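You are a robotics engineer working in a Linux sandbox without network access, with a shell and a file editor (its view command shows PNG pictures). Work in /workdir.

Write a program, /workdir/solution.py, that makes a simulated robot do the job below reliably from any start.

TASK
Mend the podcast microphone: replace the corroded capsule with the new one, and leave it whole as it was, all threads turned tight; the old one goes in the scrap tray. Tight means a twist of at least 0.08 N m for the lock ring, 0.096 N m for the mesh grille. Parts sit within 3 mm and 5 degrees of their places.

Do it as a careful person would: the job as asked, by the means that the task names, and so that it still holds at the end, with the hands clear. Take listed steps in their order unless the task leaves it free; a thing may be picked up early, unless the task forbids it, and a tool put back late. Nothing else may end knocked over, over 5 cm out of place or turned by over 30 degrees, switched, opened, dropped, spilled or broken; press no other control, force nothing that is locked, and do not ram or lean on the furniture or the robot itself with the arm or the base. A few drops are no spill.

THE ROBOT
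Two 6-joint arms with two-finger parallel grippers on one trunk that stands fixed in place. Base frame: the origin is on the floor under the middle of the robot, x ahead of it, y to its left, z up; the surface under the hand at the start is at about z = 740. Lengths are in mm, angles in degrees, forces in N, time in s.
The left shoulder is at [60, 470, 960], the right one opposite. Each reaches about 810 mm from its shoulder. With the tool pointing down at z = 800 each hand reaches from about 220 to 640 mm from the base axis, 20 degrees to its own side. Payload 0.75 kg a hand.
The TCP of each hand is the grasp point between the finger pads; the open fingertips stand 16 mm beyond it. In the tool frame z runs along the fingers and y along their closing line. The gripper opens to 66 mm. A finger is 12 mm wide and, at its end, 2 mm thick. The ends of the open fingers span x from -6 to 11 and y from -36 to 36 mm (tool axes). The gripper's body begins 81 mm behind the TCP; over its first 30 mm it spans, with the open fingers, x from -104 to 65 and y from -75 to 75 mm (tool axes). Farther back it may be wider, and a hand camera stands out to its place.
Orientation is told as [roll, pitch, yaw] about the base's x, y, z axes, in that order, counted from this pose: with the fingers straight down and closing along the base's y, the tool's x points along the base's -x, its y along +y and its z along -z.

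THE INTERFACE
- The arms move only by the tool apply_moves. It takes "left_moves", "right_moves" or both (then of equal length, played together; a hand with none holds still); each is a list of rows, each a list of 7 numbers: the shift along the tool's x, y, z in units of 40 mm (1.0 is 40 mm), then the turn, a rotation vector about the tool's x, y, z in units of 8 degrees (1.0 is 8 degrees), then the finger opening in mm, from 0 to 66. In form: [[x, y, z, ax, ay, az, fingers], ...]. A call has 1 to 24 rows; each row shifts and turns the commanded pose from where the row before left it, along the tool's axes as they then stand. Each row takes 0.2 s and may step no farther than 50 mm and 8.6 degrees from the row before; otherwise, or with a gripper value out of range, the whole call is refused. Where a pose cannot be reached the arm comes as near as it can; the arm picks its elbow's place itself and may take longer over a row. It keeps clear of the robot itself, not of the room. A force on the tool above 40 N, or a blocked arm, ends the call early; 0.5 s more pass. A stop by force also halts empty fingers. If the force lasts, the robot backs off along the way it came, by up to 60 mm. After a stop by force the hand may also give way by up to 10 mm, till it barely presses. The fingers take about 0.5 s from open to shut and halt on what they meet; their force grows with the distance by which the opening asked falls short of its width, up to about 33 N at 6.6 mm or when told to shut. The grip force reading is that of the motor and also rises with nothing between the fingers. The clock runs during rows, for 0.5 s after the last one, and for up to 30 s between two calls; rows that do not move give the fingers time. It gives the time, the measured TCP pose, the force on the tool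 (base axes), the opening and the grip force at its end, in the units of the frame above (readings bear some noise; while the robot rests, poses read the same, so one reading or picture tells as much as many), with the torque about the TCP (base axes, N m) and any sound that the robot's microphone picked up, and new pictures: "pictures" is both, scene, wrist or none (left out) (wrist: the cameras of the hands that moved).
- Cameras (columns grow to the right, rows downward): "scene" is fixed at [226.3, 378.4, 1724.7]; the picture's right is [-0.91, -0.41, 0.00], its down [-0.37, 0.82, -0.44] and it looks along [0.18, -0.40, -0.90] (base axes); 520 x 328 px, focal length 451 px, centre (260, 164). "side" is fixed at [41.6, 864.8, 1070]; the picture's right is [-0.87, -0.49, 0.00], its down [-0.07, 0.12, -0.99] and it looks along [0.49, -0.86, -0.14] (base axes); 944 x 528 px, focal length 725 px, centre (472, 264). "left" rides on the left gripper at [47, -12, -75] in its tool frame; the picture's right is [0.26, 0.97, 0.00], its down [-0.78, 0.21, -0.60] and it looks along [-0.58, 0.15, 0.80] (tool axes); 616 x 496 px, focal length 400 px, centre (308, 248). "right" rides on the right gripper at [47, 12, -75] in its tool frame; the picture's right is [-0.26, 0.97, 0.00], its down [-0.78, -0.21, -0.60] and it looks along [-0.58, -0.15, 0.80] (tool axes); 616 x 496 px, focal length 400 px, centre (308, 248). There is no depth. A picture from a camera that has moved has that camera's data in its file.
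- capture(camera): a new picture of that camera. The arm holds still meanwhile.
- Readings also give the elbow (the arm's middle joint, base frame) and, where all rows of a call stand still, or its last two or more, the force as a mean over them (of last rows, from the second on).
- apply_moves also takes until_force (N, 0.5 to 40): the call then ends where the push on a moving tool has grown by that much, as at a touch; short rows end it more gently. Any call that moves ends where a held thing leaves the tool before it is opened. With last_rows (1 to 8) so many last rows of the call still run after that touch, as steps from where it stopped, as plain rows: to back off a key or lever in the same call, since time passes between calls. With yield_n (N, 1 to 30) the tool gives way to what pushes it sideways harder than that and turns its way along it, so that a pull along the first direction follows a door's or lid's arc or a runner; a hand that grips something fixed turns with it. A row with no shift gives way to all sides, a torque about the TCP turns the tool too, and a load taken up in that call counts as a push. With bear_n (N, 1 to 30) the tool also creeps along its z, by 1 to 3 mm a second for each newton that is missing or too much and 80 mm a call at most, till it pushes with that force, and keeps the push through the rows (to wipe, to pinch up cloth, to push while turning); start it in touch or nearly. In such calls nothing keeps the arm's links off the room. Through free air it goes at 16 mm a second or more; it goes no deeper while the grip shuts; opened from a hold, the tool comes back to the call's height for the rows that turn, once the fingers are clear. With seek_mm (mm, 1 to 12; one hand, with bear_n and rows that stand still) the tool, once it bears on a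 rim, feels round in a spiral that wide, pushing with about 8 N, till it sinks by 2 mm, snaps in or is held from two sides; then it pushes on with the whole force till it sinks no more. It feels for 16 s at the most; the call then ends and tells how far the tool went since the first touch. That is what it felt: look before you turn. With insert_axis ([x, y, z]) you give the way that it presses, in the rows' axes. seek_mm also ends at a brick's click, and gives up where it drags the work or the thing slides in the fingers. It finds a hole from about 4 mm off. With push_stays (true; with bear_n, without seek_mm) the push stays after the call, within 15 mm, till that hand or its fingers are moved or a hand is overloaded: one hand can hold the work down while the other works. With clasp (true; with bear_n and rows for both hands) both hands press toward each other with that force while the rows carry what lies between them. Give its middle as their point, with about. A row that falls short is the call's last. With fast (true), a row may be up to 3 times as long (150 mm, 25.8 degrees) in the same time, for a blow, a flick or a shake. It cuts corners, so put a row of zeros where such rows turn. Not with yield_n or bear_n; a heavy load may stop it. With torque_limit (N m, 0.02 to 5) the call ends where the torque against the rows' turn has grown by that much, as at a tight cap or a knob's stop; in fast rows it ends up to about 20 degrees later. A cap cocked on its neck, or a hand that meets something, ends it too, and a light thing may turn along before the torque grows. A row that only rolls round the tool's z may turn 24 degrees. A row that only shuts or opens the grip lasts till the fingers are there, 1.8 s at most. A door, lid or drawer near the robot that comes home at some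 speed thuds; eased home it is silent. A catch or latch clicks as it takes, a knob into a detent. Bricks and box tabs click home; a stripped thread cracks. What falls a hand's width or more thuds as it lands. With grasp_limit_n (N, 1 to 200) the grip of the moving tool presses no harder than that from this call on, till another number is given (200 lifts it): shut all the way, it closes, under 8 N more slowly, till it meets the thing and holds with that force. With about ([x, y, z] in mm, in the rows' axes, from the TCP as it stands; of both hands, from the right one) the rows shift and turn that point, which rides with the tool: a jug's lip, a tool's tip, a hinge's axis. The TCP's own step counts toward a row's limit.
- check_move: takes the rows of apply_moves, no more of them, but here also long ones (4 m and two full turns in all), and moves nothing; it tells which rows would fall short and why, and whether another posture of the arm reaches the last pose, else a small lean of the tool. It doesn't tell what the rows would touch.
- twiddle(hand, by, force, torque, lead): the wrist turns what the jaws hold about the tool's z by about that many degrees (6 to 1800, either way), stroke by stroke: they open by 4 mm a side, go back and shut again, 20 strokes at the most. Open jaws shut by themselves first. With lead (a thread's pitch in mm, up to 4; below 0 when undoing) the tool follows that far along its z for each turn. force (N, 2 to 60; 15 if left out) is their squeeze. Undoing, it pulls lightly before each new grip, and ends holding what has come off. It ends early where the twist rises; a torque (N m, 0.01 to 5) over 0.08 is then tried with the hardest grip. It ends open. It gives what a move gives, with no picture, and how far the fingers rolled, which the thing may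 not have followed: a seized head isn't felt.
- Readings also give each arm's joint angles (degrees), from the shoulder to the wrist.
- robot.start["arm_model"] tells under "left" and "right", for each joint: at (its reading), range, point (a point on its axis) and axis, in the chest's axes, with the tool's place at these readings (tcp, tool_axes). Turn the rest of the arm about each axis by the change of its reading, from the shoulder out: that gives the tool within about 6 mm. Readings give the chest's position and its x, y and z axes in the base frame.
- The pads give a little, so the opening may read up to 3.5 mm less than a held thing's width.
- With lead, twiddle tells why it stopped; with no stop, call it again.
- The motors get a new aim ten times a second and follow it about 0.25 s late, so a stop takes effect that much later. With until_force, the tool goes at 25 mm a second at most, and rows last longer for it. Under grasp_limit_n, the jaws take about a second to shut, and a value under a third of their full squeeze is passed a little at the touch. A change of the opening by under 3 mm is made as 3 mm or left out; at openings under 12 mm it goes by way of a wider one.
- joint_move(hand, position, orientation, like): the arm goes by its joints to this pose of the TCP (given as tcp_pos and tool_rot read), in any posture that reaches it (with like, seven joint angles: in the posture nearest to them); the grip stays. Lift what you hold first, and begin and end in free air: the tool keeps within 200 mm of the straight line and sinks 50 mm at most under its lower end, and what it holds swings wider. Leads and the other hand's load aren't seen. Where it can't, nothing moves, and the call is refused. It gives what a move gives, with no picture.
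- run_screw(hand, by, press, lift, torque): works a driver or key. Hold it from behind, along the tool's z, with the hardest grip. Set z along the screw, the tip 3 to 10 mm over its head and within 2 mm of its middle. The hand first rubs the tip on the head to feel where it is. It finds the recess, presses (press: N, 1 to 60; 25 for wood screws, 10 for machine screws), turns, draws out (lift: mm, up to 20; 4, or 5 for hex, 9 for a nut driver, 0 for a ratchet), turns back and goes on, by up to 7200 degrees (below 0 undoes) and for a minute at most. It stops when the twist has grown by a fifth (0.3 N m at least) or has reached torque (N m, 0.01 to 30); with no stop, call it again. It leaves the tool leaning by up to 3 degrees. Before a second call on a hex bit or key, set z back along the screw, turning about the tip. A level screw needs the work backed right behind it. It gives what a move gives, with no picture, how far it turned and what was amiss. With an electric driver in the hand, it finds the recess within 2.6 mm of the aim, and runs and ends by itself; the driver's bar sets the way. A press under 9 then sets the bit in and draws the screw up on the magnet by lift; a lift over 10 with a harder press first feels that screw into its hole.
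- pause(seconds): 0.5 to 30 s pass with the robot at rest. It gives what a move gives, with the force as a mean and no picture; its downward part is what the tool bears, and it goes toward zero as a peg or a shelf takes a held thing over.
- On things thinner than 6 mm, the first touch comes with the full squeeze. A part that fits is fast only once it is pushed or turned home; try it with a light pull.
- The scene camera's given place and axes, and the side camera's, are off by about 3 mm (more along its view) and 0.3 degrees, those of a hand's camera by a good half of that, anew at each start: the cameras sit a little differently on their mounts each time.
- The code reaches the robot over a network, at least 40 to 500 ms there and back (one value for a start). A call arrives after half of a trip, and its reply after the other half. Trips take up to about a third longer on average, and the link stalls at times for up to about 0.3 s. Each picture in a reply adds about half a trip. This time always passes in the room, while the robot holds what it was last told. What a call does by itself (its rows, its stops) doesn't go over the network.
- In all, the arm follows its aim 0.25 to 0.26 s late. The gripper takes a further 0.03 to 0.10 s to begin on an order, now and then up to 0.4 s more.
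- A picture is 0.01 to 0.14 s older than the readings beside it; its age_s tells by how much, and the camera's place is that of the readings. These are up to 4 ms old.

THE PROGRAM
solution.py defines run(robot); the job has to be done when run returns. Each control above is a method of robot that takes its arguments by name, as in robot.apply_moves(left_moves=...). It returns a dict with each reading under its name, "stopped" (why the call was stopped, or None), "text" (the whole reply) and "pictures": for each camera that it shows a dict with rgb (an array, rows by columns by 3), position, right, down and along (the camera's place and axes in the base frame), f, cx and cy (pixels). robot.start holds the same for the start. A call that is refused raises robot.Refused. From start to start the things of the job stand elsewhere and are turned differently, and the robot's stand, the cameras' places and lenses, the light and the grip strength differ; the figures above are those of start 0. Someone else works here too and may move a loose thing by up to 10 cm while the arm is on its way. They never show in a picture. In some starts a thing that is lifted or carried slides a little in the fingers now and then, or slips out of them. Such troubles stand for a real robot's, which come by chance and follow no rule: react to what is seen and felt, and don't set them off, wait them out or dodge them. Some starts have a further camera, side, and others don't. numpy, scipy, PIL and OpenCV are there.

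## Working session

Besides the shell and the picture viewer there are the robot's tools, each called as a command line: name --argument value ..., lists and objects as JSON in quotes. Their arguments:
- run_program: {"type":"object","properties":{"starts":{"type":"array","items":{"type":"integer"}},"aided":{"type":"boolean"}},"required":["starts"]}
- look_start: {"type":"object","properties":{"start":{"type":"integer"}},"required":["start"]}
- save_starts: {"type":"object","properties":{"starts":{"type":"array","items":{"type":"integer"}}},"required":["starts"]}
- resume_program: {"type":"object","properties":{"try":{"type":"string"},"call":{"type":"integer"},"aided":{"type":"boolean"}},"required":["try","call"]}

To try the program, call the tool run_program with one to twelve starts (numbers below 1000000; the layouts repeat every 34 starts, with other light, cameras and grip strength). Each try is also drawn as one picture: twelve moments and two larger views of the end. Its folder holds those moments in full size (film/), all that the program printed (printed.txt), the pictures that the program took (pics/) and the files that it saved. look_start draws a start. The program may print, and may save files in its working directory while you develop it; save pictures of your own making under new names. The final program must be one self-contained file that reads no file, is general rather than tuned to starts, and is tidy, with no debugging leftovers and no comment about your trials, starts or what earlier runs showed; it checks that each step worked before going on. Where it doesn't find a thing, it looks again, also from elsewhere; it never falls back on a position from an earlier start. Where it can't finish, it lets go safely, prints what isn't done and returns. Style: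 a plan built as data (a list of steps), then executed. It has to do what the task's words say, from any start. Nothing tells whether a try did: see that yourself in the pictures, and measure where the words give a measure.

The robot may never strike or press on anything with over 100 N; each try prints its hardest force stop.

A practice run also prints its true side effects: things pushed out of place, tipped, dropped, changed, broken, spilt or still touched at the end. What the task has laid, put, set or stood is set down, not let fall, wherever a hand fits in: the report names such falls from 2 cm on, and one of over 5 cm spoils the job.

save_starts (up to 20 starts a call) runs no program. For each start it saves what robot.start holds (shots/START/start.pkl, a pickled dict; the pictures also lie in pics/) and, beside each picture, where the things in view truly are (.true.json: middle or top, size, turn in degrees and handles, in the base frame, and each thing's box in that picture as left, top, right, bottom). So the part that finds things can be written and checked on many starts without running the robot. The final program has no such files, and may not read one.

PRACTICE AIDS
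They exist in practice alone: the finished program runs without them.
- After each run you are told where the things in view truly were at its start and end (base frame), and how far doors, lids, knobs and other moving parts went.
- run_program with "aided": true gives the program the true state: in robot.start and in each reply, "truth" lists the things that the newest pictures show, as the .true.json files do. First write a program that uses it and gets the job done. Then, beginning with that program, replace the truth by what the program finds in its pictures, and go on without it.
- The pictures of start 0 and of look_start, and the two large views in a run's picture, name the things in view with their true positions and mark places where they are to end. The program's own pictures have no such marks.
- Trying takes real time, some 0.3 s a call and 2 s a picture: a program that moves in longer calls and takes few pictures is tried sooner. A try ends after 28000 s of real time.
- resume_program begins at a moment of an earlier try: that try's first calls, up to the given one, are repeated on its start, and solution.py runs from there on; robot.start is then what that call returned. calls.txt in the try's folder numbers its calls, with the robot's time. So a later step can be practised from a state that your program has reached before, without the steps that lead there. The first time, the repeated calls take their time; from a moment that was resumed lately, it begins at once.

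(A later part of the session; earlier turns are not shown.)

```bash
cd /workdir && sed -n 1100,1480p solution.py
```

```text
    def free_spot(self, hand, taker):
        """The handiest bare spot where one hand can put the part that it holds and the taker can pick it up.

        A capsized part is also given the direction in which it is to lie, so that it can be righted.
        """
        part, berth = hand.held, self.berth()
        room = np.minimum(self.room(), np.minimum(norm(GRID - berth), norm(GRID - self.mic.place)) - 90)
        reaches = np.array([norm(flat(GRID - each.chain.shoulder)) for each in (hand, taker)])
        from_edge = np.maximum.accumulate(self.bare).cumsum(0) * CELL
        cost = (norm(GRID - berth) + 3 * (abs(reaches - 420) - 100).clip(0).max(0)
                + 8 * (55 - room).clip(0) + 2 * (110 - from_edge).clip(0))
        cost[(room < max(part.profile)[0] + 6) | (reaches.max(0) > 700)] = np.inf
        options, tilts = [], [RIGHTING_TILT] if part.capsized and hand.tilt < 45 else TILTS
        while cost.min() < np.inf and not any(option[0] < 0.1 for option in options):
            spot = GRID.reshape(-1, 3)[cost.argmin()]
            outward = spot - taker.chain.shoulder
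            for by in (0, 45, -45, 150, -150) if part.capsized else (0,):
                part.axis = part.resting(unit(flat(turned(UP * by) @ outward))) if part.capsized else part.axis
                taking = self.best_grip([taker], part, [spot], tilts)
                options.append((max(self.stance(hand, part, spot)[0], taking[0]), spot, part.axis))
            cost[norm(GRID - spot) < 25 + min(len(options), 25)] = np.inf
        cramp, spot, part.axis = min(options, key=lambda option: option[0], default=(np.inf, None, part.axis))
        if cramp > 3:
            raise Failure("there is no room for the %s" % part.name)
        return spot

    # -------- getting about

    def above(self, place):
        """The point over a place at which a tip clears everything on the table."""
        return np.r_[place[:2], max(place[2], TABLE_Z + self.mic.height + 14)]

    def rise(self, hand):
        """Draws the hand straight up, as far as it reaches, till it is clear even if its part slides."""
        place, lean, _ = hand.tip_pose(hand.goal)
        lowest = place[2] - hand.held.slide if hand.held else hand.p[2] - 18
        lift = self.above(flat(place))[2] - lowest
        path = [hand.posture(place + UP * z, hand.goal[5], lean, hand.goal) for z in np.arange(lift, 0, -10)[::-1]]
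        path = [q for q in path if q is not None]
        if lift > 3 and path and not hand.follow(path, ease=False):
            raise Trouble("the %s hand was stopped on its way up" % hand.name)

    def travel(self, hand, place, spin=0.0, tip=None):
        """Takes a tip to a place by way of free air, with the other hand out of the way."""
        for other in self.hands:
            if other is not hand:
                self.park(other)
        if tip is None and norm(place - hand.at) < 15 and abs(spin - hand.goal[5]) < 6:
            hand.move(place, pace=8)
        else:
            self.fly(hand, place, spin, hand.tip if tip is None else tip)

    def fly(self, hand, place, spin, tip):
        self.rise(hand)
        held_tip, hand.tip, hand.parked = hand.tip, tip, False
        hand.opening = hand.opening if hand.held else 66.0
        higher = self.above(place) + np.outer(np.arange(hand.held.slide, 0, -8), UP) if hand.held else []
        over = next((point for point in higher if hand.posture(point, spin) is not None), self.above(place))
        try:
            if not hand.move(over, place, spin=spin, pace=28):
                raise Trouble("the %s hand was stopped on its way" % hand.name)
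        finally:
            hand.tip = held_tip if hand.held else tip

    def park(self, hand):
        if not hand.parked:
            self.fly(hand, hand.chain.shoulder * [1, 1.25, 0] + [230, 0, TABLE_Z + 270], 0.0, BARE_TIP)
            hand.parked = True

    def stance(self, hand, part, place, tilt=None):
        """How cramped a hand is at best with a part at a place (0 not at all, over 1 too much), and its spin for that.

        The part is gripped with the given tilt, or else as it is held now.
        """
        held = tilt is None
        tip, best = hand.tip if held else part.tip(tilt), (np.inf, 0.0)
        turn_matters = part.capsized or part.place is not None and norm(place - part.place) < 15
        others = [thing for thing in self.standing(part)
                  if thing is not self.mic or norm(flat(thing.place - place)) > 15]
        for spin in sorted(SPINS, key=lambda spin: abs(abs(spin) - 36 * (len(part.misses) % 5))):
            high = hand.posture(self.above(place), spin, tip=tip)
            q = None if high is None else hand.posture(place, spin, near=high, tip=tip)
            if q is None:
                continue
            tcp, axes, _ = hand.chain.forward(q)
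            axes = axes @ hand.error(spin)
            half = np.array([0, hand.wide if held else part.opening(axes[:, 1]), 0]) / 2
            finger = np.r_[FINGER_POINTS + half, np.linspace(PAD, PAD + half, 15)]
            housing, fingers = tcp + HOUSING @ axes.T, tcp + np.r_[finger, finger * [1, -1, 1]] @ axes.T
            to_trunk = np.max([housing[:, 0] - 145, abs(housing[:, 1]) - 320, housing[:, 2] - 940], 0).min()
            buried = max((TABLE_Z + cell(self.clutter, points) - points[:, 2]).max() for points in (housing, fingers))
            askew = angle(flat(axes @ hand.grain), flat(part.axis)) if held else part.askew(axes, tilt)
            elbow = min(q[2], high[2] + (3 if held else -3))
            cramp = max(0, (35 - elbow) / 9, (26 - min(q[4], high[4])) / 9, (abs(q[3]) - 65) / 25,
                        (q[4] - 114) / 7, (q[1] - 62.5) / 3, (25 - to_trunk) / 15, 0.7 * buried / (abs(buried) + 10),
                        turn_matters * (askew - 7) / 20,
                        *((14 - thing.distance(housing).min()) / 10 for thing in others),
                        *((6 - thing.distance(fingers).min()) / 6 for thing in others))
            if cramp < best[0] - 0.05:
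                best = cramp, float(spin)
            if cramp == 0:
                return 0, float(spin)
        return best

    def best_grip(self, hands, part, places, tilts=TILTS):
        """The least cramped way to carry a part between the places: cramp, hand and tilt."""
        best = np.inf, None, None
        for tilt in tilts:
            for hand in hands:
                cramp = max(self.stance(hand, part, place, tilt)[0] for place in places)
                if cramp == 0:
                    return 0, hand, tilt
                if cramp < best[0] - 0.05:
                    best = cramp, hand, tilt
        return best

    def peer(self, hand, part, place, least_tilt, spin=0.0):
        """A close picture, taken as if to grip the part at a place, with as much tilt as the hand's reach demands."""
        for tilt in range(least_tilt, 46, 5):
            if hand.posture(self.above(place), spin, tip=part.tip(tilt)) is not None:
                self.travel(hand, place, spin, part.tip(tilt))
                break
        return hand.mask(hand.picture())

    def overlook(self, hand, place, least_tilt=0, spin=0.0, distance=370.0):
        """A wide picture of a place from above."""
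        aim = hand.mount + distance * unit(hand.lens[2] - 0.2 * hand.lens[1])
        for tilt in range(least_tilt, 46, 5):
            axis = turned([0, tilt, 0]) @ -UP
            q = hand.posture(place, spin, tip=np.array([aim, axis]))
            if q is not None:
                tip = np.array([PAD, axis])
                station = self.above(hand.chain.forward(q, PAD)[0] - UP * 35) + UP * 35
                station[2] = max(station[2], TABLE_Z + 200)
                if hand.posture(station, spin, tip=tip) is not None:
                    self.travel(hand, station, spin, tip)
                    break
        return hand.mask(hand.picture())

    # -------- finding things

    def lookouts(self, near):
        """Places all over the table, the nearest first."""
        places = GRID[70:240:75, 70::75].reshape(-1, 3)
        if self.bare.any():
            places = places[cell(blurred(self.table(), 60), places) > 0.1]
        return places[np.argsort(norm(places - (places.mean(0) if near is None else near)))]

    def changes(self, thing):
        """Places where the scene camera shows something new since the survey, the plainest first."""
        if self.first_scene is None:
            return
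        for hand in self.hands:
            self.park(hand)
        view = self.scene()
        for other in self.rivals(thing):
            view.hide(lathe(other.profile, other.place + other.foot(other.axis), other.axis), 2)
        change = view.tone - self.first_scene.tone
        change = ramp(norm(change - np.median(change, (0, 1))), 12, 50) * view.free
        self.changed = [place for place, strength in spots(view, (lambda _: change, 12, 1.3 * thing.marks[2]))
                        if strength > 0.07 and cell(blurred(self.table(), 25), place) > 0.1]
        others = self.standing(thing)
        yield from sorted(self.changed[:8], key=lambda place: any(other.distance(place) < 0 for other in others))

    def look_for(self, hand, thing, place, **how):
        """A picture from above, in which the microphone's column cannot be taken for a part."""
        view = self.overlook(hand, place, **how)
        if thing is not self.mic:
            view.hide(lathe(self.mic.column, self.mic.place), 6)
        return view

    def likeness(self, view, thing, match):
        """A match counts for less where another thing stands, where nothing has changed, and after misses there."""
        if match.score < 0.3 or match.share_seen < 0.5:
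            return -1.0
        middle = match.origin + match.axis * thing.height / 2
        doubt = 0.08 * sum(norm(flat(middle - miss)) < 25 for miss in thing.misses)
        if thing is not self.mic:
            doubt += 0.25 * any(other.distance(middle) < 4 for other in self.rivals(thing))
            if thing.fallen and self.tray.outside(middle) > 20:
                doubt += 0.15 * all(norm(flat(middle - place)) > 30 for place in self.changed)
        return thing.likeness(view, match) - doubt

    def match(self, hand, view, thing, guess, spread):
        """The best match near a guessed place. A dropped thing may lean on what stands there."""
        match = hand.fit(view, thing, guess, spread)
        if thing.dropped and cell(self.room(thing), guess) < 30:
            leaning = hand.fit(view, thing, guess, spread, may_lean=True)
            return leaning if leaning.score > match.score + 0.06 else match
        return match

    def sightings(self, hand, view, thing, hint):
        """Matches of a thing anywhere on the table in a hand's picture, the likeliest first."""
        guesses = [place for place, _ in spots(view, thing.marks)]
        if thing is not self.mic:
            self.note_bare(view)
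            around = blurred(self.table(), 25)
            guesses = [self.ground(place) for place in guesses if cell(around, place) > 0.3
                       and all(other.distance(place + UP * 18) > 6 for other in self.rivals(thing))]
        matches = [self.match(hand, view, thing, place, 2 + 0.3 * thing.marks[2]) for place in guesses[:4]]
        matches += [] if hint is None else [self.match(hand, view, thing, self.ground(hint), 10)]
        rated = sorted(((self.likeness(view, thing, match), match) for match in matches), key=lambda pair: -pair[0])
        return [match for likeness, match in rated if likeness > -0.08]

    def confirm(self, hand, thing, match, spin, least):
        """Makes sure of a sighting from right over it."""
        place = match.origin - thing.foot(thing.resting(match.axis))
        view = self.look_for(hand, thing, place, spin=spin, distance=300)
        match = self.match(hand, view, thing, place if thing is self.mic else self.ground(place), 8)
        if self.likeness(view, thing, match) < least:
            return False
        thing.seen_as(match)
        thing.fallen &= abs(thing.axis[2]) > 0.5
        return True

    def search(self, hand, thing):
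        """Looks for a thing around its last place, where the scene has changed, and all over the table.

        Then it does so again from other sides and with the other hand, growing less exacting.
        """
        def places():
            if last is not None and not thing.fallen:
                yield last, None
            if thing is not self.mic:
                yield from ((place, place) for place in self.changes(thing))
            yield from ((place, None) for place in self.lookouts(self.mic.place if last is None else last))

        last, other = thing.place, self.left if hand is self.right else self.right
        for hand, spin, least in ((hand, 0, 0.05), (hand, 50, 0.02), (other, 0, 0.0), (hand, -50, -0.04)):
            thing.fallen |= thing is not self.mic and (spin != 0 and last is not None or not thing.upright)
            for place, hint in places():
                matches = self.sightings(hand, self.look_for(hand, thing, place, spin=spin), thing, hint)
                if any(self.confirm(hand, thing, match, spin, least) for match in matches):
                    return
        raise Failure("the %s is nowhere to be seen" % thing.name)

    def find_tray(self, hand):
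        """Looks for the tray from the hand, from the scene camera, and then from all over the table."""
        def views():
            if self.tray.place is not None:
                yield self.overlook(hand, self.tray.place)
            self.park(hand)
            yield self.scene()
            yield from (self.overlook(hand, place) for place in self.lookouts(self.tray.place))

        if not any(self.tray.spot(view) for view in views()):
            raise Failure("the scrap tray is nowhere to be seen")

    def align(self, hand):
        """Learns how the hand is truly turned, by a slanting look at the microphone from afar."""
        view = self.overlook(hand, self.mic.place + UP * 40, least_tilt=15)
        sighted = copy.copy(self.mic)
        if hand.sight(sighted, 15, view):
            seen_at, known_at = flat(sighted.place - hand.p), flat(self.mic.place - hand.p)
            if angle(seen_at, known_at) < 9 and abs(norm(seen_at) - norm(known_at)) < 15:
                hand.correct(swing(seen_at, known_at))


# ---------------------------------------------------------------- handling

THREAD_LENGTH = 3.0
PITCH = 1.0
STROKE = 160.0
HARDEST = 200


class Handling(Bench):
    """Picking up, setting down, and taking parts off the microphone and putting them on."""

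    def target(self, part):
        return self.mic.place + UP * (part.seat + part.rise) if part in self.mic.parts else part.target()

    def approach(self, hand, part, tilt, inset=PAD[0]):
        """Brings the open fingers just over a part. Tells whether it is still as it was."""
        thing = self.mic if part in self.mic.parts else part
        before, target = copy.copy(thing), self.target(part)
        spin = self.stance(hand, part, target, tilt)[1]
        part.misses.append(thing.place)
        self.travel(hand, target + UP * part.headroom, spin, part.tip(tilt, inset))
        if not hand.sight(thing, 6):
            if thing.dropped:
                self.find_fallen(thing, thing.place)
            else:
                self.search(hand, thing)
            return False
        part.misses.pop()
        if norm(flat(thing.place - before.place)) > (20 if thing.dropped else 8) or angle(thing.axis, before.axis) > 12:
            return False
        thing.fallen = False
        return True

    def grasp(self, hand, part, squeeze):
        """Centres the fingers round a part that is under or between them and shuts them."""
        thing = self.mic if part in self.mic.parts else part
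        hand.opening, target = part.opening(hand.tool[:, 1]), self.target(part)
        if norm(target - hand.at) > 8:
            hand.move(np.r_[target[:2], hand.at[2]], target + UP * 2, pace=8)
        if not hand.sight(thing, 3) or norm(self.target(part) - hand.at) > 12:
            part.misses.append(thing.place)
            return False
        hand.settle(self.target(part), 0.9, 1.3)
        return hand.close_on(part, self.target(part), squeeze)

    def pick(self, hand, part, tilt):
        """Picks a part up. A righting grip goes on to give it a quarter turn toward upright."""
        if hand.lean_doubt > 1:
            self.align(hand)
        if self.approach(hand, part, tilt) and self.grasp(hand, part, part.squeeze):
            part.place, part.dropped, part.misses = None, False, []
            part.axis = UP if part.upright else part.axis
            hand.move(hand.at + UP * 30, pace=8)
            if tilt == RIGHTING_TILT:
                self.rise(hand)
                turn, part.axis = (90, ROUND[0]) if part.axis[2] < -0.5 else (angle(part.axis, UP), UP)
                hand.tip = part.tip(tilt + turn)
            hand.check_hold(hand.picture())

    def lower(self, hand, base, height, lowest, lag=2.5):
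        """Sinks the held part over a base point in short steps till it is held up. Gives the height reached."""
        shift = flat(hand.tip_pose(hand.goal)[0] - base) + 0.6 * flat(base - hand.at)
        while height > lowest:
            height, before = height - 4, hand.at[2]
            hand.move(base + shift.clip(-3, 3) + UP * height, pace=2, ease=False)
            shift = shift.clip(-3, 3) + 0.5 * flat(base - hand.at)
            if hand.at[2] > max(base[2] + height + lag, before - 3):
                break
        return hand.at[2] - base[2]

    def hover(self, hand, place, height):
        """Brings the held part upright over a place, and gives the picture from there."""
        for _ in range(3):
            tip = hand.tip
            self.travel(hand, place + UP * height, self.stance(hand, hand.held, place)[1])
            view = hand.picture()
            hand.check_hold(view)
            if angle(tip[1], hand.tip[1]) < 4:
                break
        return hand.mask(view)

    def set_down(self, hand, place):
        """Puts the held part down at a place.

        If it is held up early, something is in the way and the hand keeps hold of it. If that happens
        at three places, it is the part itself that hangs lower than it seems.
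        """
        part = hand.held
        self.hover(hand, place, 36)
        if self.lower(hand, place, 36, 12, 8) > 19 or self.lower(hand, place, 12, -4 if part.soft else -12) > 11:
            self.bare &= norm(GRID - place) > 30
            part.balks += 1
            if part.balks % 3:
                return
        part.axis, part.place = UP if part.upright else part.resting(hand.tool @ hand.grain), hand.at
        part.place += hand.at - part.target()
        hand.let_go()
        part.fallen = not hand.sight(part, 3)

    def take_off(self, part, tilt):
        """Lifts the top part off the microphone, unless the microphone comes along."""
        hand, mic = self.left, self.mic
        if not (self.approach(hand, part, tilt) and self.grasp(hand, part, part.squeeze)):
            return
        start = hand.at
        mic.remove(part)
        hand.move(start + UP * 12, pace=2)
        view = hand.mask(hand.picture())
        stays, comes = (Match(view, BODY, place, UP, hand.p, (2, 2, 0.5, 0.3, 0.3)).score
                        for place in (mic.place, mic.place + hand.at - start))
        if comes > stays:
            mic.add(part, part.rise)
            hand.move(start - UP, pace=2)
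            hand.let_go()
            part.rise = max(0.0, part.rise - PITCH)
            return
        hand.move(np.r_[start[:2], mic.place[2] + mic.height + 8], pace=3)
        self.rise(hand)
        hand.check_hold(hand.picture())

    def put_on(self, part):
        """Lowers the held part onto the microphone.
```

```bash
cd /workdir && sed -n 1480,1803p solution.py
```

```text
        Each time that it catches, it is aimed a little differently. Every third time it is put down,
        and the empty hand has a clear look at the microphone.
        """
        hand, mic, catches = self.left, self.mic, part.catches
        rise = THREAD_LENGTH if part.tight else 0.0
        rest, height, before = part.seat + rise, mic.height + 10, mic.place
        view = self.hover(hand, mic.place + UP * rest, height + 2 - rest)
        if not hand.sight(mic, 0.6 if part.soft else 3, view):
            self.search(hand, mic)
            return
        if norm(flat(mic.place - before)) > 8:
            return
        base = mic.place + 0.25 * (1 + catches // 6) * (catches % 6) * ROUND[catches * 46 % len(ROUND)]
        hand.settle(base + UP * height, 1.0, 1.5)
        if self.lower(hand, base, height, rest - 8, 7 if part.soft else 2.5) < rest + (6 if part.soft else 2):
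            mic.add(part, rise)
            hand.let_go()
            return
        hand.move(base + UP * (mic.height + 10), pace=3)
        part.catches += 1
        if part.catches % 3 == 0:
            self.set_down(hand, self.free_spot(hand, hand))
            if not hand.held:
                self.approach(hand, mic, 10)

    def gauge(self, part, enough):
        """How far the microphone's top part stands above its seat, or None if it does not show there.

        Unless that is little enough, it is measured again from two other sides.
        """
        hand, mic, rises = self.left, self.mic, []
        for spin in (0, 30, -30):
            if spin or norm(hand.at - self.target(part)) > 20:
                view = self.peer(hand, part, self.target(part) + UP * part.headroom, 10, spin)
            else:
                view = hand.mask(hand.picture())
            if hand.sight(mic, 3, view):
                match = hand.fit(view, part, self.target(part), 1.0)
                rises += [match.origin[2] - mic.place[2] - part.seat] if match.score > 0.4 else []
            if min(rises, default=enough) < enough:
                break
        return min(rises, default=None)

    def match_on_microphone(self, view, part):
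        """The best match of a part that stands on the microphone at any height, or hangs on it askew."""
        hand, mic, cocked = self.left, self.mic, copy.copy(part)
        best = max((self.match(hand, view, part, mic.place + UP * height, 4)
                    for height in np.arange(part.seat + 2, mic.height + 4, 8)), key=lambda match: match.score)
        least = max(best.score, part.least_score) + 0.12
        for way in ROUND[::20]:
            cocked.axis = unit(UP + 0.36 * way)
            guess = mic.place + UP * (part.seat + 14) + flat(cocked.axis) * part.height / 2
            match = hand.fit(view, cocked, guess, 4, may_lean=True)
            if match.score > least:
                best, least = match, match.score
        return best

    def find_fallen(self, part, near):
        """Finds a part that has come down: on the microphone, seated or perched, or else anywhere and any way up."""
        hand, mic = self.left, self.mic
        part.fallen, part.dropped = False, True
        if part.upright:
            part.axis = UP
            view = self.overlook(hand, mic.place + UP * 100, least_tilt=15, distance=260)
            hand.sight(mic, 6, view)
            match = self.match_on_microphone(view, part)
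            if match.score > 0.3 and part.likeness(view, match) > 0.1:
                part.seen_as(match)
                off = part.place - mic.place - UP * part.seat
                if angle(part.axis, UP) < 1 and (norm(off - UP) < 6 or part.soft):
                    mic.add(part, off[2] if part.soft else THREAD_LENGTH * bool(part.tight))
                return
        part.place, part.fallen = self.ground(near), True
        self.search(hand, part)

    def pass_on(self, part, place, hands):
        """One move toward having a part in one of the hands, gripped so that it can be put at a place.

        Gives that hand once it is so.
        """
        holder = next((hand for hand in self.hands if hand.held is part), None)
        if holder in hands and not part.capsized and -7 < holder.tilt < 45 and self.stance(holder, part, place)[0] <= 1:
            return holder
        if holder:
            taker = min(hands, key=lambda hand: norm(place - hand.chain.shoulder))
            self.set_down(holder, self.free_spot(holder, taker))
            return None
        able, start = [self.left] if part in self.mic.parts else self.hands, self.target(part)
        if part.capsized:
            cramp, hand, tilt = self.best_grip(able, part, [start], [RIGHTING_TILT])
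        else:
            cramp, hand, tilt = self.best_grip([hand for hand in able if hand in hands], part, [start, place])
        if cramp > 0.75:
            cramp, hand, tilt = self.best_grip(able, part, [start])
        if cramp > 1.5:
            raise Failure("no hand gets at the %s" % part.name)
        if part in self.mic.parts:
            self.take_off(part, tilt)
        else:
            self.pick(hand, part, tilt)
        return None

    def shift(self, mic, place):
        """Carries the microphone a short way, just over the table."""
        hand = self.left
        cramp, _, tilt = self.best_grip([hand], mic, [mic.place, place])
        if cramp < 1.5 and self.approach(hand, mic, tilt) and self.grasp(hand, mic, mic.squeeze):
            self.bare |= mic.distance(GRID) < 12
            hand.move(hand.at + UP * 14, place + UP * 14, pace=5)
            self.lower(hand, place, 14, -8)
            mic.place = hand.at
            hand.let_go()
            hand.sight(mic, 5)

    def draw_near(self, mic):
        """Brings the microphone where the hand can turn its threads."""
        for _ in tries(5, "the microphone cannot be brought within reach"):
            berth = self.berth()
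            if norm(berth - mic.place) < 6:
                return
            self.shift(mic, berth)

    def bite(self, part, spin):
        """Grips a threaded part for a stroke, and presses so that the microphone does not turn along."""
        hand = self.left
        self.draw_near(self.mic)
        hand.tip = part.tip(0, 1.2)
        place, lean, _ = hand.tip_pose(hand.q)
        if (norm(place - self.target(part)) > 8 or angle(lean, UP) > 4) and not self.approach(hand, part, 0, 1.2):
            return False
        hand.roll(spin)
        self.idle_twists.append(abs(hand.twist))
        if not self.grasp(hand, part, HARDEST):
            self.rise(hand)
            return False
        hand.move(hand.at - UP * 5, ease=False)
        return True

    def turn_home(self, part):
        """One tightening stroke, in ever shorter steps till the thread is at its end. Gives the twist reached."""
        hand, idle, twists = self.left, np.median(self.idle_twists), [0.0] * 3
        while hand.goal[5] > -STROKE and np.mean(twists[-2:]) < 0.26 and twists[-1] < 0.3 and sum(twists[-16:]) < 2.7:
            step = 2.0 if max(twists[-2:]) > 0.06 else max(8.0, 360 * (part.rise / PITCH - 0.4))
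            before = hand.goal[5]
            ran = hand.roll(max(before - step, -STROKE), 7, **({"torque_limit": 0.02} if step > 8 else {}))
            part.rise = max(0.0, part.rise - (before - hand.goal[5]) / 360 * PITCH)
            twists.append(hand.twist - idle if ran else 0.07)
            if not ran:
                hand.move(hand.at - UP * 5, ease=False)
        return np.mean(twists[-3:]) if hand.goal[5] > -STROKE else 0.0


# ---------------------------------------------------------------- the steps

class Job(Handling):
    """The steps of the repair. Each goes on from the state that it finds and checks its outcome."""

    def survey(self, mic):
        for hand in self.hands:
            self.park(hand)
            hand.jump(hand.goal)
            hand.picture()
        view, hand = self.scene(), self.left
        mic.place = next((place for place, _ in spots(view, mic.marks)), None)
        for _ in tries(4, "the microphone does not show clearly"):
            if mic.place is not None:
                self.align(hand)
                station = mic.place + UP * (mic.height + 25) + 30 * unit(flat(hand.p - mic.place))
                if hand.sight(mic, 10, self.peer(hand, self.foam, station, 5)):
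                    break
            self.search(hand, mic)
        mic.home = mic.place
        self.align(hand)
        self.tray.spot(view)
        self.note_bare(view)
        for side in (-50, 20):
            toward = turned(UP * side) @ unit(flat(hand.chain.shoulder - mic.place))
            self.note_bare(self.overlook(hand, mic.place + 130 * toward))
        if self.tray.place is None:
            self.find_tray(hand)
        self.search(hand, self.new)
        self.first_scene = view

    def unscrew(self, part):
        hand = self.left
        for _ in tries(12, "the %s does not come loose" % part.name):
            if part.rise >= THREAD_LENGTH:
                return
            if self.bite(part, -STROKE):
                hand.roll(STROKE, 12)
                self.idle_twists.append(abs(hand.twist))
                self.mic.add(part, min(THREAD_LENGTH, part.rise + (hand.q[5] + STROKE) / 360 * PITCH))
                hand.let_go()

    def set_aside(self, part):
        hand = self.left
        for _ in tries(20, "the %s cannot be set aside" % part.name):
            if part in self.mic.parts and part.tight:
                self.unscrew(part)
            clear = 120 if part.dropped else 80
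            if part.place is not None and part.upright and norm(flat(part.place - self.mic.place)) > clear:
                return
            if self.pass_on(part, self.mic.place + UP * part.seat, [hand]):
                self.set_down(hand, self.free_spot(hand, hand))

    def scrap(self, part):
        tray = self.tray
        self.find_tray(self.left)
        for _ in tries(20, "the %s cannot be brought to the tray" % part.name):
            if part.place is not None and tray.outside(part.place) < 0:
                if not part.dropped or part.misses or self.best_grip(self.hands, part, [part.target()])[0] > 0.7:
                    return
            hand = self.pass_on(part, tray.place + UP * tray.floor, self.hands)
            if hand:
                self.set_down(hand, tray.place + UP * tray.floor)
                self.find_tray(hand)

    def fit(self, part):
        mic, slack = self.mic, 4.0 if part.tight else 2.0
        for _ in tries(30, "the %s does not go on" % part.name):
            if part in mic.parts:
                limit = slack + THREAD_LENGTH * bool(part.tight)
                rise = self.gauge(part, limit)
                if rise is None:
                    mic.remove(part)
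                    self.find_fallen(part, mic.place)
                    rise = part.rise
                if part in mic.parts and rise < limit:
                    return
            if self.pass_on(part, mic.place + UP * part.seat, [self.left]):
                self.put_on(part)

    def tighten(self, part):
        for _ in tries(16, "the %s does not get tight" % part.name):
            if self.bite(part, STROKE):
                twist = self.turn_home(part)
                self.mic.rebuild()
                self.left.let_go()
                self.left.sight(self.mic, 3)
                if twist > 1.5 * part.tight:
                    if part.rise < 1.2 or (self.gauge(part, 1.5) or 0.0) < 1.5:
                        return
                    self.set_aside(part)
                    self.fit(part)

    def put_back(self, mic):
        for _ in range(4):
            away = flat(mic.place - mic.home)
            place = mic.place - away + 12 * unit(away)
            if norm(away) < 30 or cell(self.room(mic), place) < 50:
                return
            self.shift(mic, place)

    def withdraw(self, _):
        for hand in self.hands:
            for _ in range(3):
                if hand.held:
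                    self.set_down(hand, self.free_spot(hand, hand))
            self.park(hand)

    def release_microphone(self):
        for hand in self.hands:
            if {hand.held, hand.lost} & {self.mic, *self.mic.parts}:
                hand.lost = None
                hand.let_go()
                self.rise(hand)

    def recover(self):
        """Finds what has slipped from the fingers."""
        self.release_microphone()
        for hand in self.hands:
            if hand.lost:
                hand.let_go()
                self.find_fallen(hand.lost, hand.at)
                hand.lost = None

    def carry_out(self, step, thing):
        """Runs a step, and takes it up again after a mishap."""
        for _ in tries(10, "the work on the %s keeps going wrong" % thing.name):
            try:
                self.recover()
                return step(self, thing)
            except Trouble as trouble:
                print("Trying again, because %s." % trouble)

    def give_up(self):
        try:
            self.release_microphone()
            self.withdraw(self.mic)
        except (Trouble, Failure, self.robot.Refused) as trouble:
            print("The hands are not clear, because %s." % trouble)


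PLAN = [
    ("look over the bench", Job.survey, "mic"),
    ("pull off the foam windscreen", Job.set_aside, "foam"),
    ("bring the microphone within reach", Job.draw_near, "mic"),
    ("unscrew the mesh grille", Job.unscrew, "grille"),
    ("set the mesh grille aside", Job.set_aside, "grille"),
    ("unscrew the lock ring", Job.unscrew, "ring"),
    ("set the lock ring aside", Job.set_aside, "ring"),
    ("put the corroded capsule in the scrap tray", Job.scrap, "old"),
    ("put the new capsule in", Job.fit, "new"),
    ("put the lock ring on", Job.fit, "ring"),
    ("tighten the lock ring", Job.tighten, "ring"),
    ("put the mesh grille on", Job.fit, "grille"),
    ("tighten the mesh grille", Job.tighten, "grille"),
    ("put the microphone back in its place", Job.put_back, "mic"),
    ("push the foam windscreen on", Job.fit, "foam"),
    ("take the hands away", Job.withdraw, "mic"),
]


def run(robot):
    job = Job(robot)
    for number, (words, step, name) in enumerate(PLAN):
        try:
            job.carry_out(step, getattr(job, name))
        except (Failure, robot.Refused) as failure:
            job.give_up()
            print("Stopped, because %s. Not done: %s." % (failure, "; ".join(words for words, _, _ in PLAN[number:])))
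            return
    print("The microphone is mended.")
```

```bash
cd /workdir && for d in runs/069_* runs/070_* runs/071_*; do echo "$(basename $d) pics=$(ls $d/pics/*.png 2>/dev/null | wc -l) | $(tr '\n' '|' < $d/printed.txt)"; done; echo; md5sum solution.py; grep -nE "open\(|pickle|truth|imwrite|np\.(save|load)|DEV|TODO|import os|import sys" solution.py; awk 'length>120' solution.py | wc -l; python3 -m pyflakes solution.py 2>&1 | head; grep -n "print(" solution.py; echo
```

```text
069_start40018 pics=100 | The microphone is mended.|
069_start40019 pics=99 | The microphone is mended.|
069_start40020 pics=100 | The microphone is mended.|
069_start40021 pics=105 | The microphone is mended.|
069_start40022 pics=99 | The microphone is mended.|
069_start40023 pics=106 | The microphone is mended.|
069_start40024 pics=96 | The microphone is mended.|
069_start40025 pics=94 | The microphone is mended.|
069_start40026 pics=88 | The microphone is mended.|
069_start40027 pics=88 | The microphone is mended.|
069_start40028 pics=104 | The microphone is mended.|
069_start40029 pics=94 | The microphone is mended.|
070_start40030 pics=109 | The microphone is mended.|
070_start40031 pics=95 | The microphone is mended.|
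070_start40032 pics=89 | The microphone is mended.|
070_start40033 pics=95 | The microphone is mended.|
070_start40034 pics=98 | The microphone is mended.|
070_start40035 pics=97 | The microphone is mended.|
070_start40036 pics=102 | The microphone is mended.|
070_start40037 pics=95 | The microphone is mended.|
070_start40038 pics=89 | The microphone is mended.|
070_start40039 pics=106 | The microphone is mended.|
070_start40040 pics=115 | Trying again, because the new capsule has slipped from the fingers.|The microphone is mended.|
071_start40041 pics=102 | The microphone is mended.|
071_start40042 pics=91 | The microphone is mended.|
071_start40043 pics=94 | The microphone is mended.|
071_start40044 pics=94 | The microphone is mended.|
071_start40045 pics=91 | The microphone is mended.|
071_start40046 pics=99 | The microphone is mended.|
071_start40047 pics=94 | The microphone is mended.|
071_start40048 pics=100 | The microphone is mended.|
071_start40049 pics=101 | The microphone is mended.|
071_start40050 pics=112 | The microphone is mended.|
071_start40051 pics=96 | The microphone is mended.|

fd7cf4eec1200c9948615cc3991d19fc  solution.py
0
python3.13: No module named pyflakes
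1764:                print("Trying again, because %s." % trouble)
1771:            print("The hands are not clear, because %s." % trouble)
1801:            print("Stopped, because %s. Not done: %s." % (failure, "; ".join(words for words, _, _ in PLAN[number:])))
1803:    print("The microphone is mended.")
```

View /workdir/runs/071_start40049/film.png

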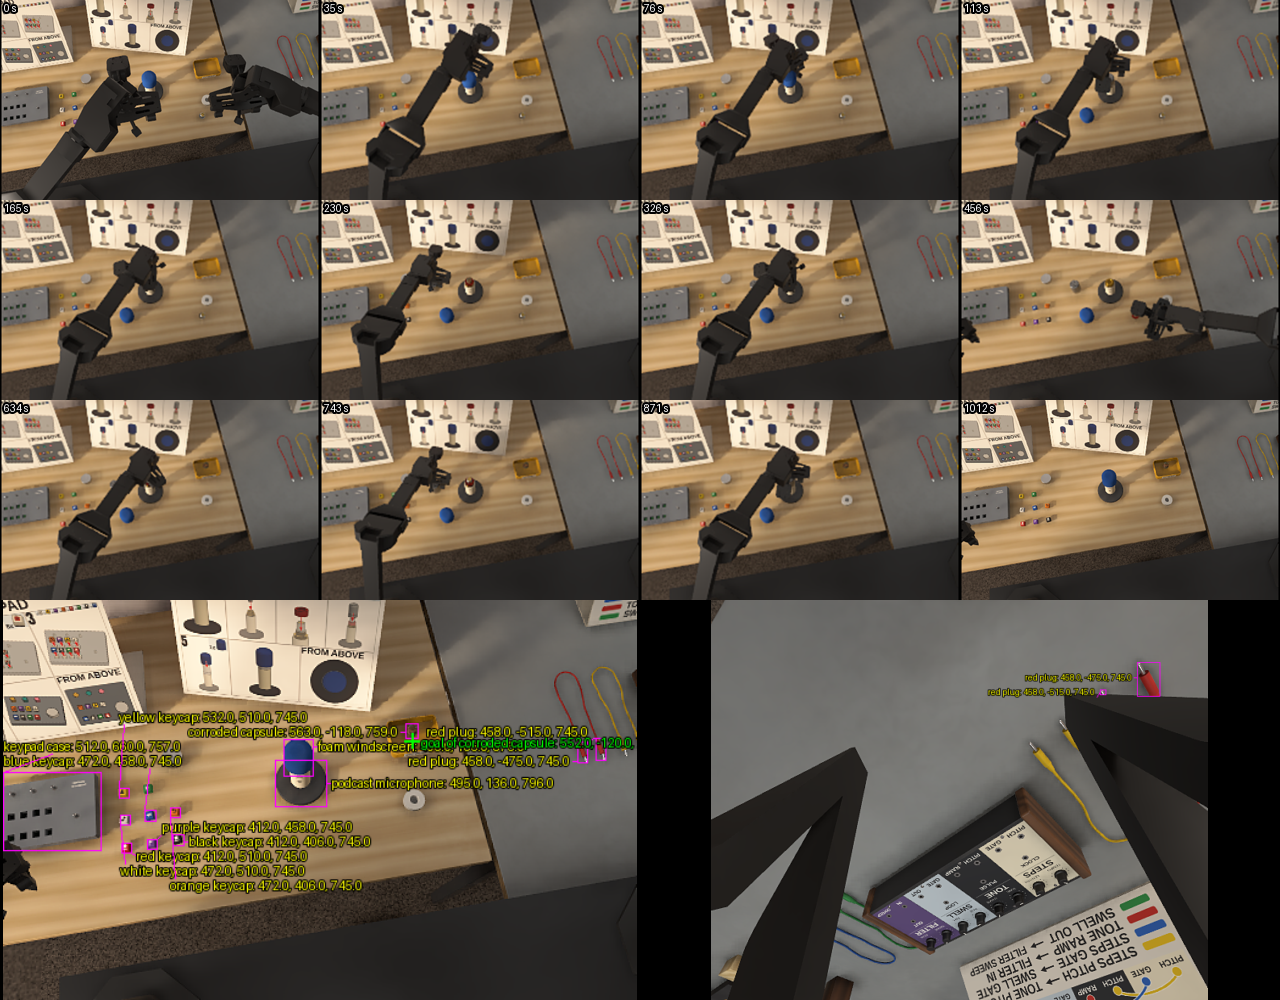

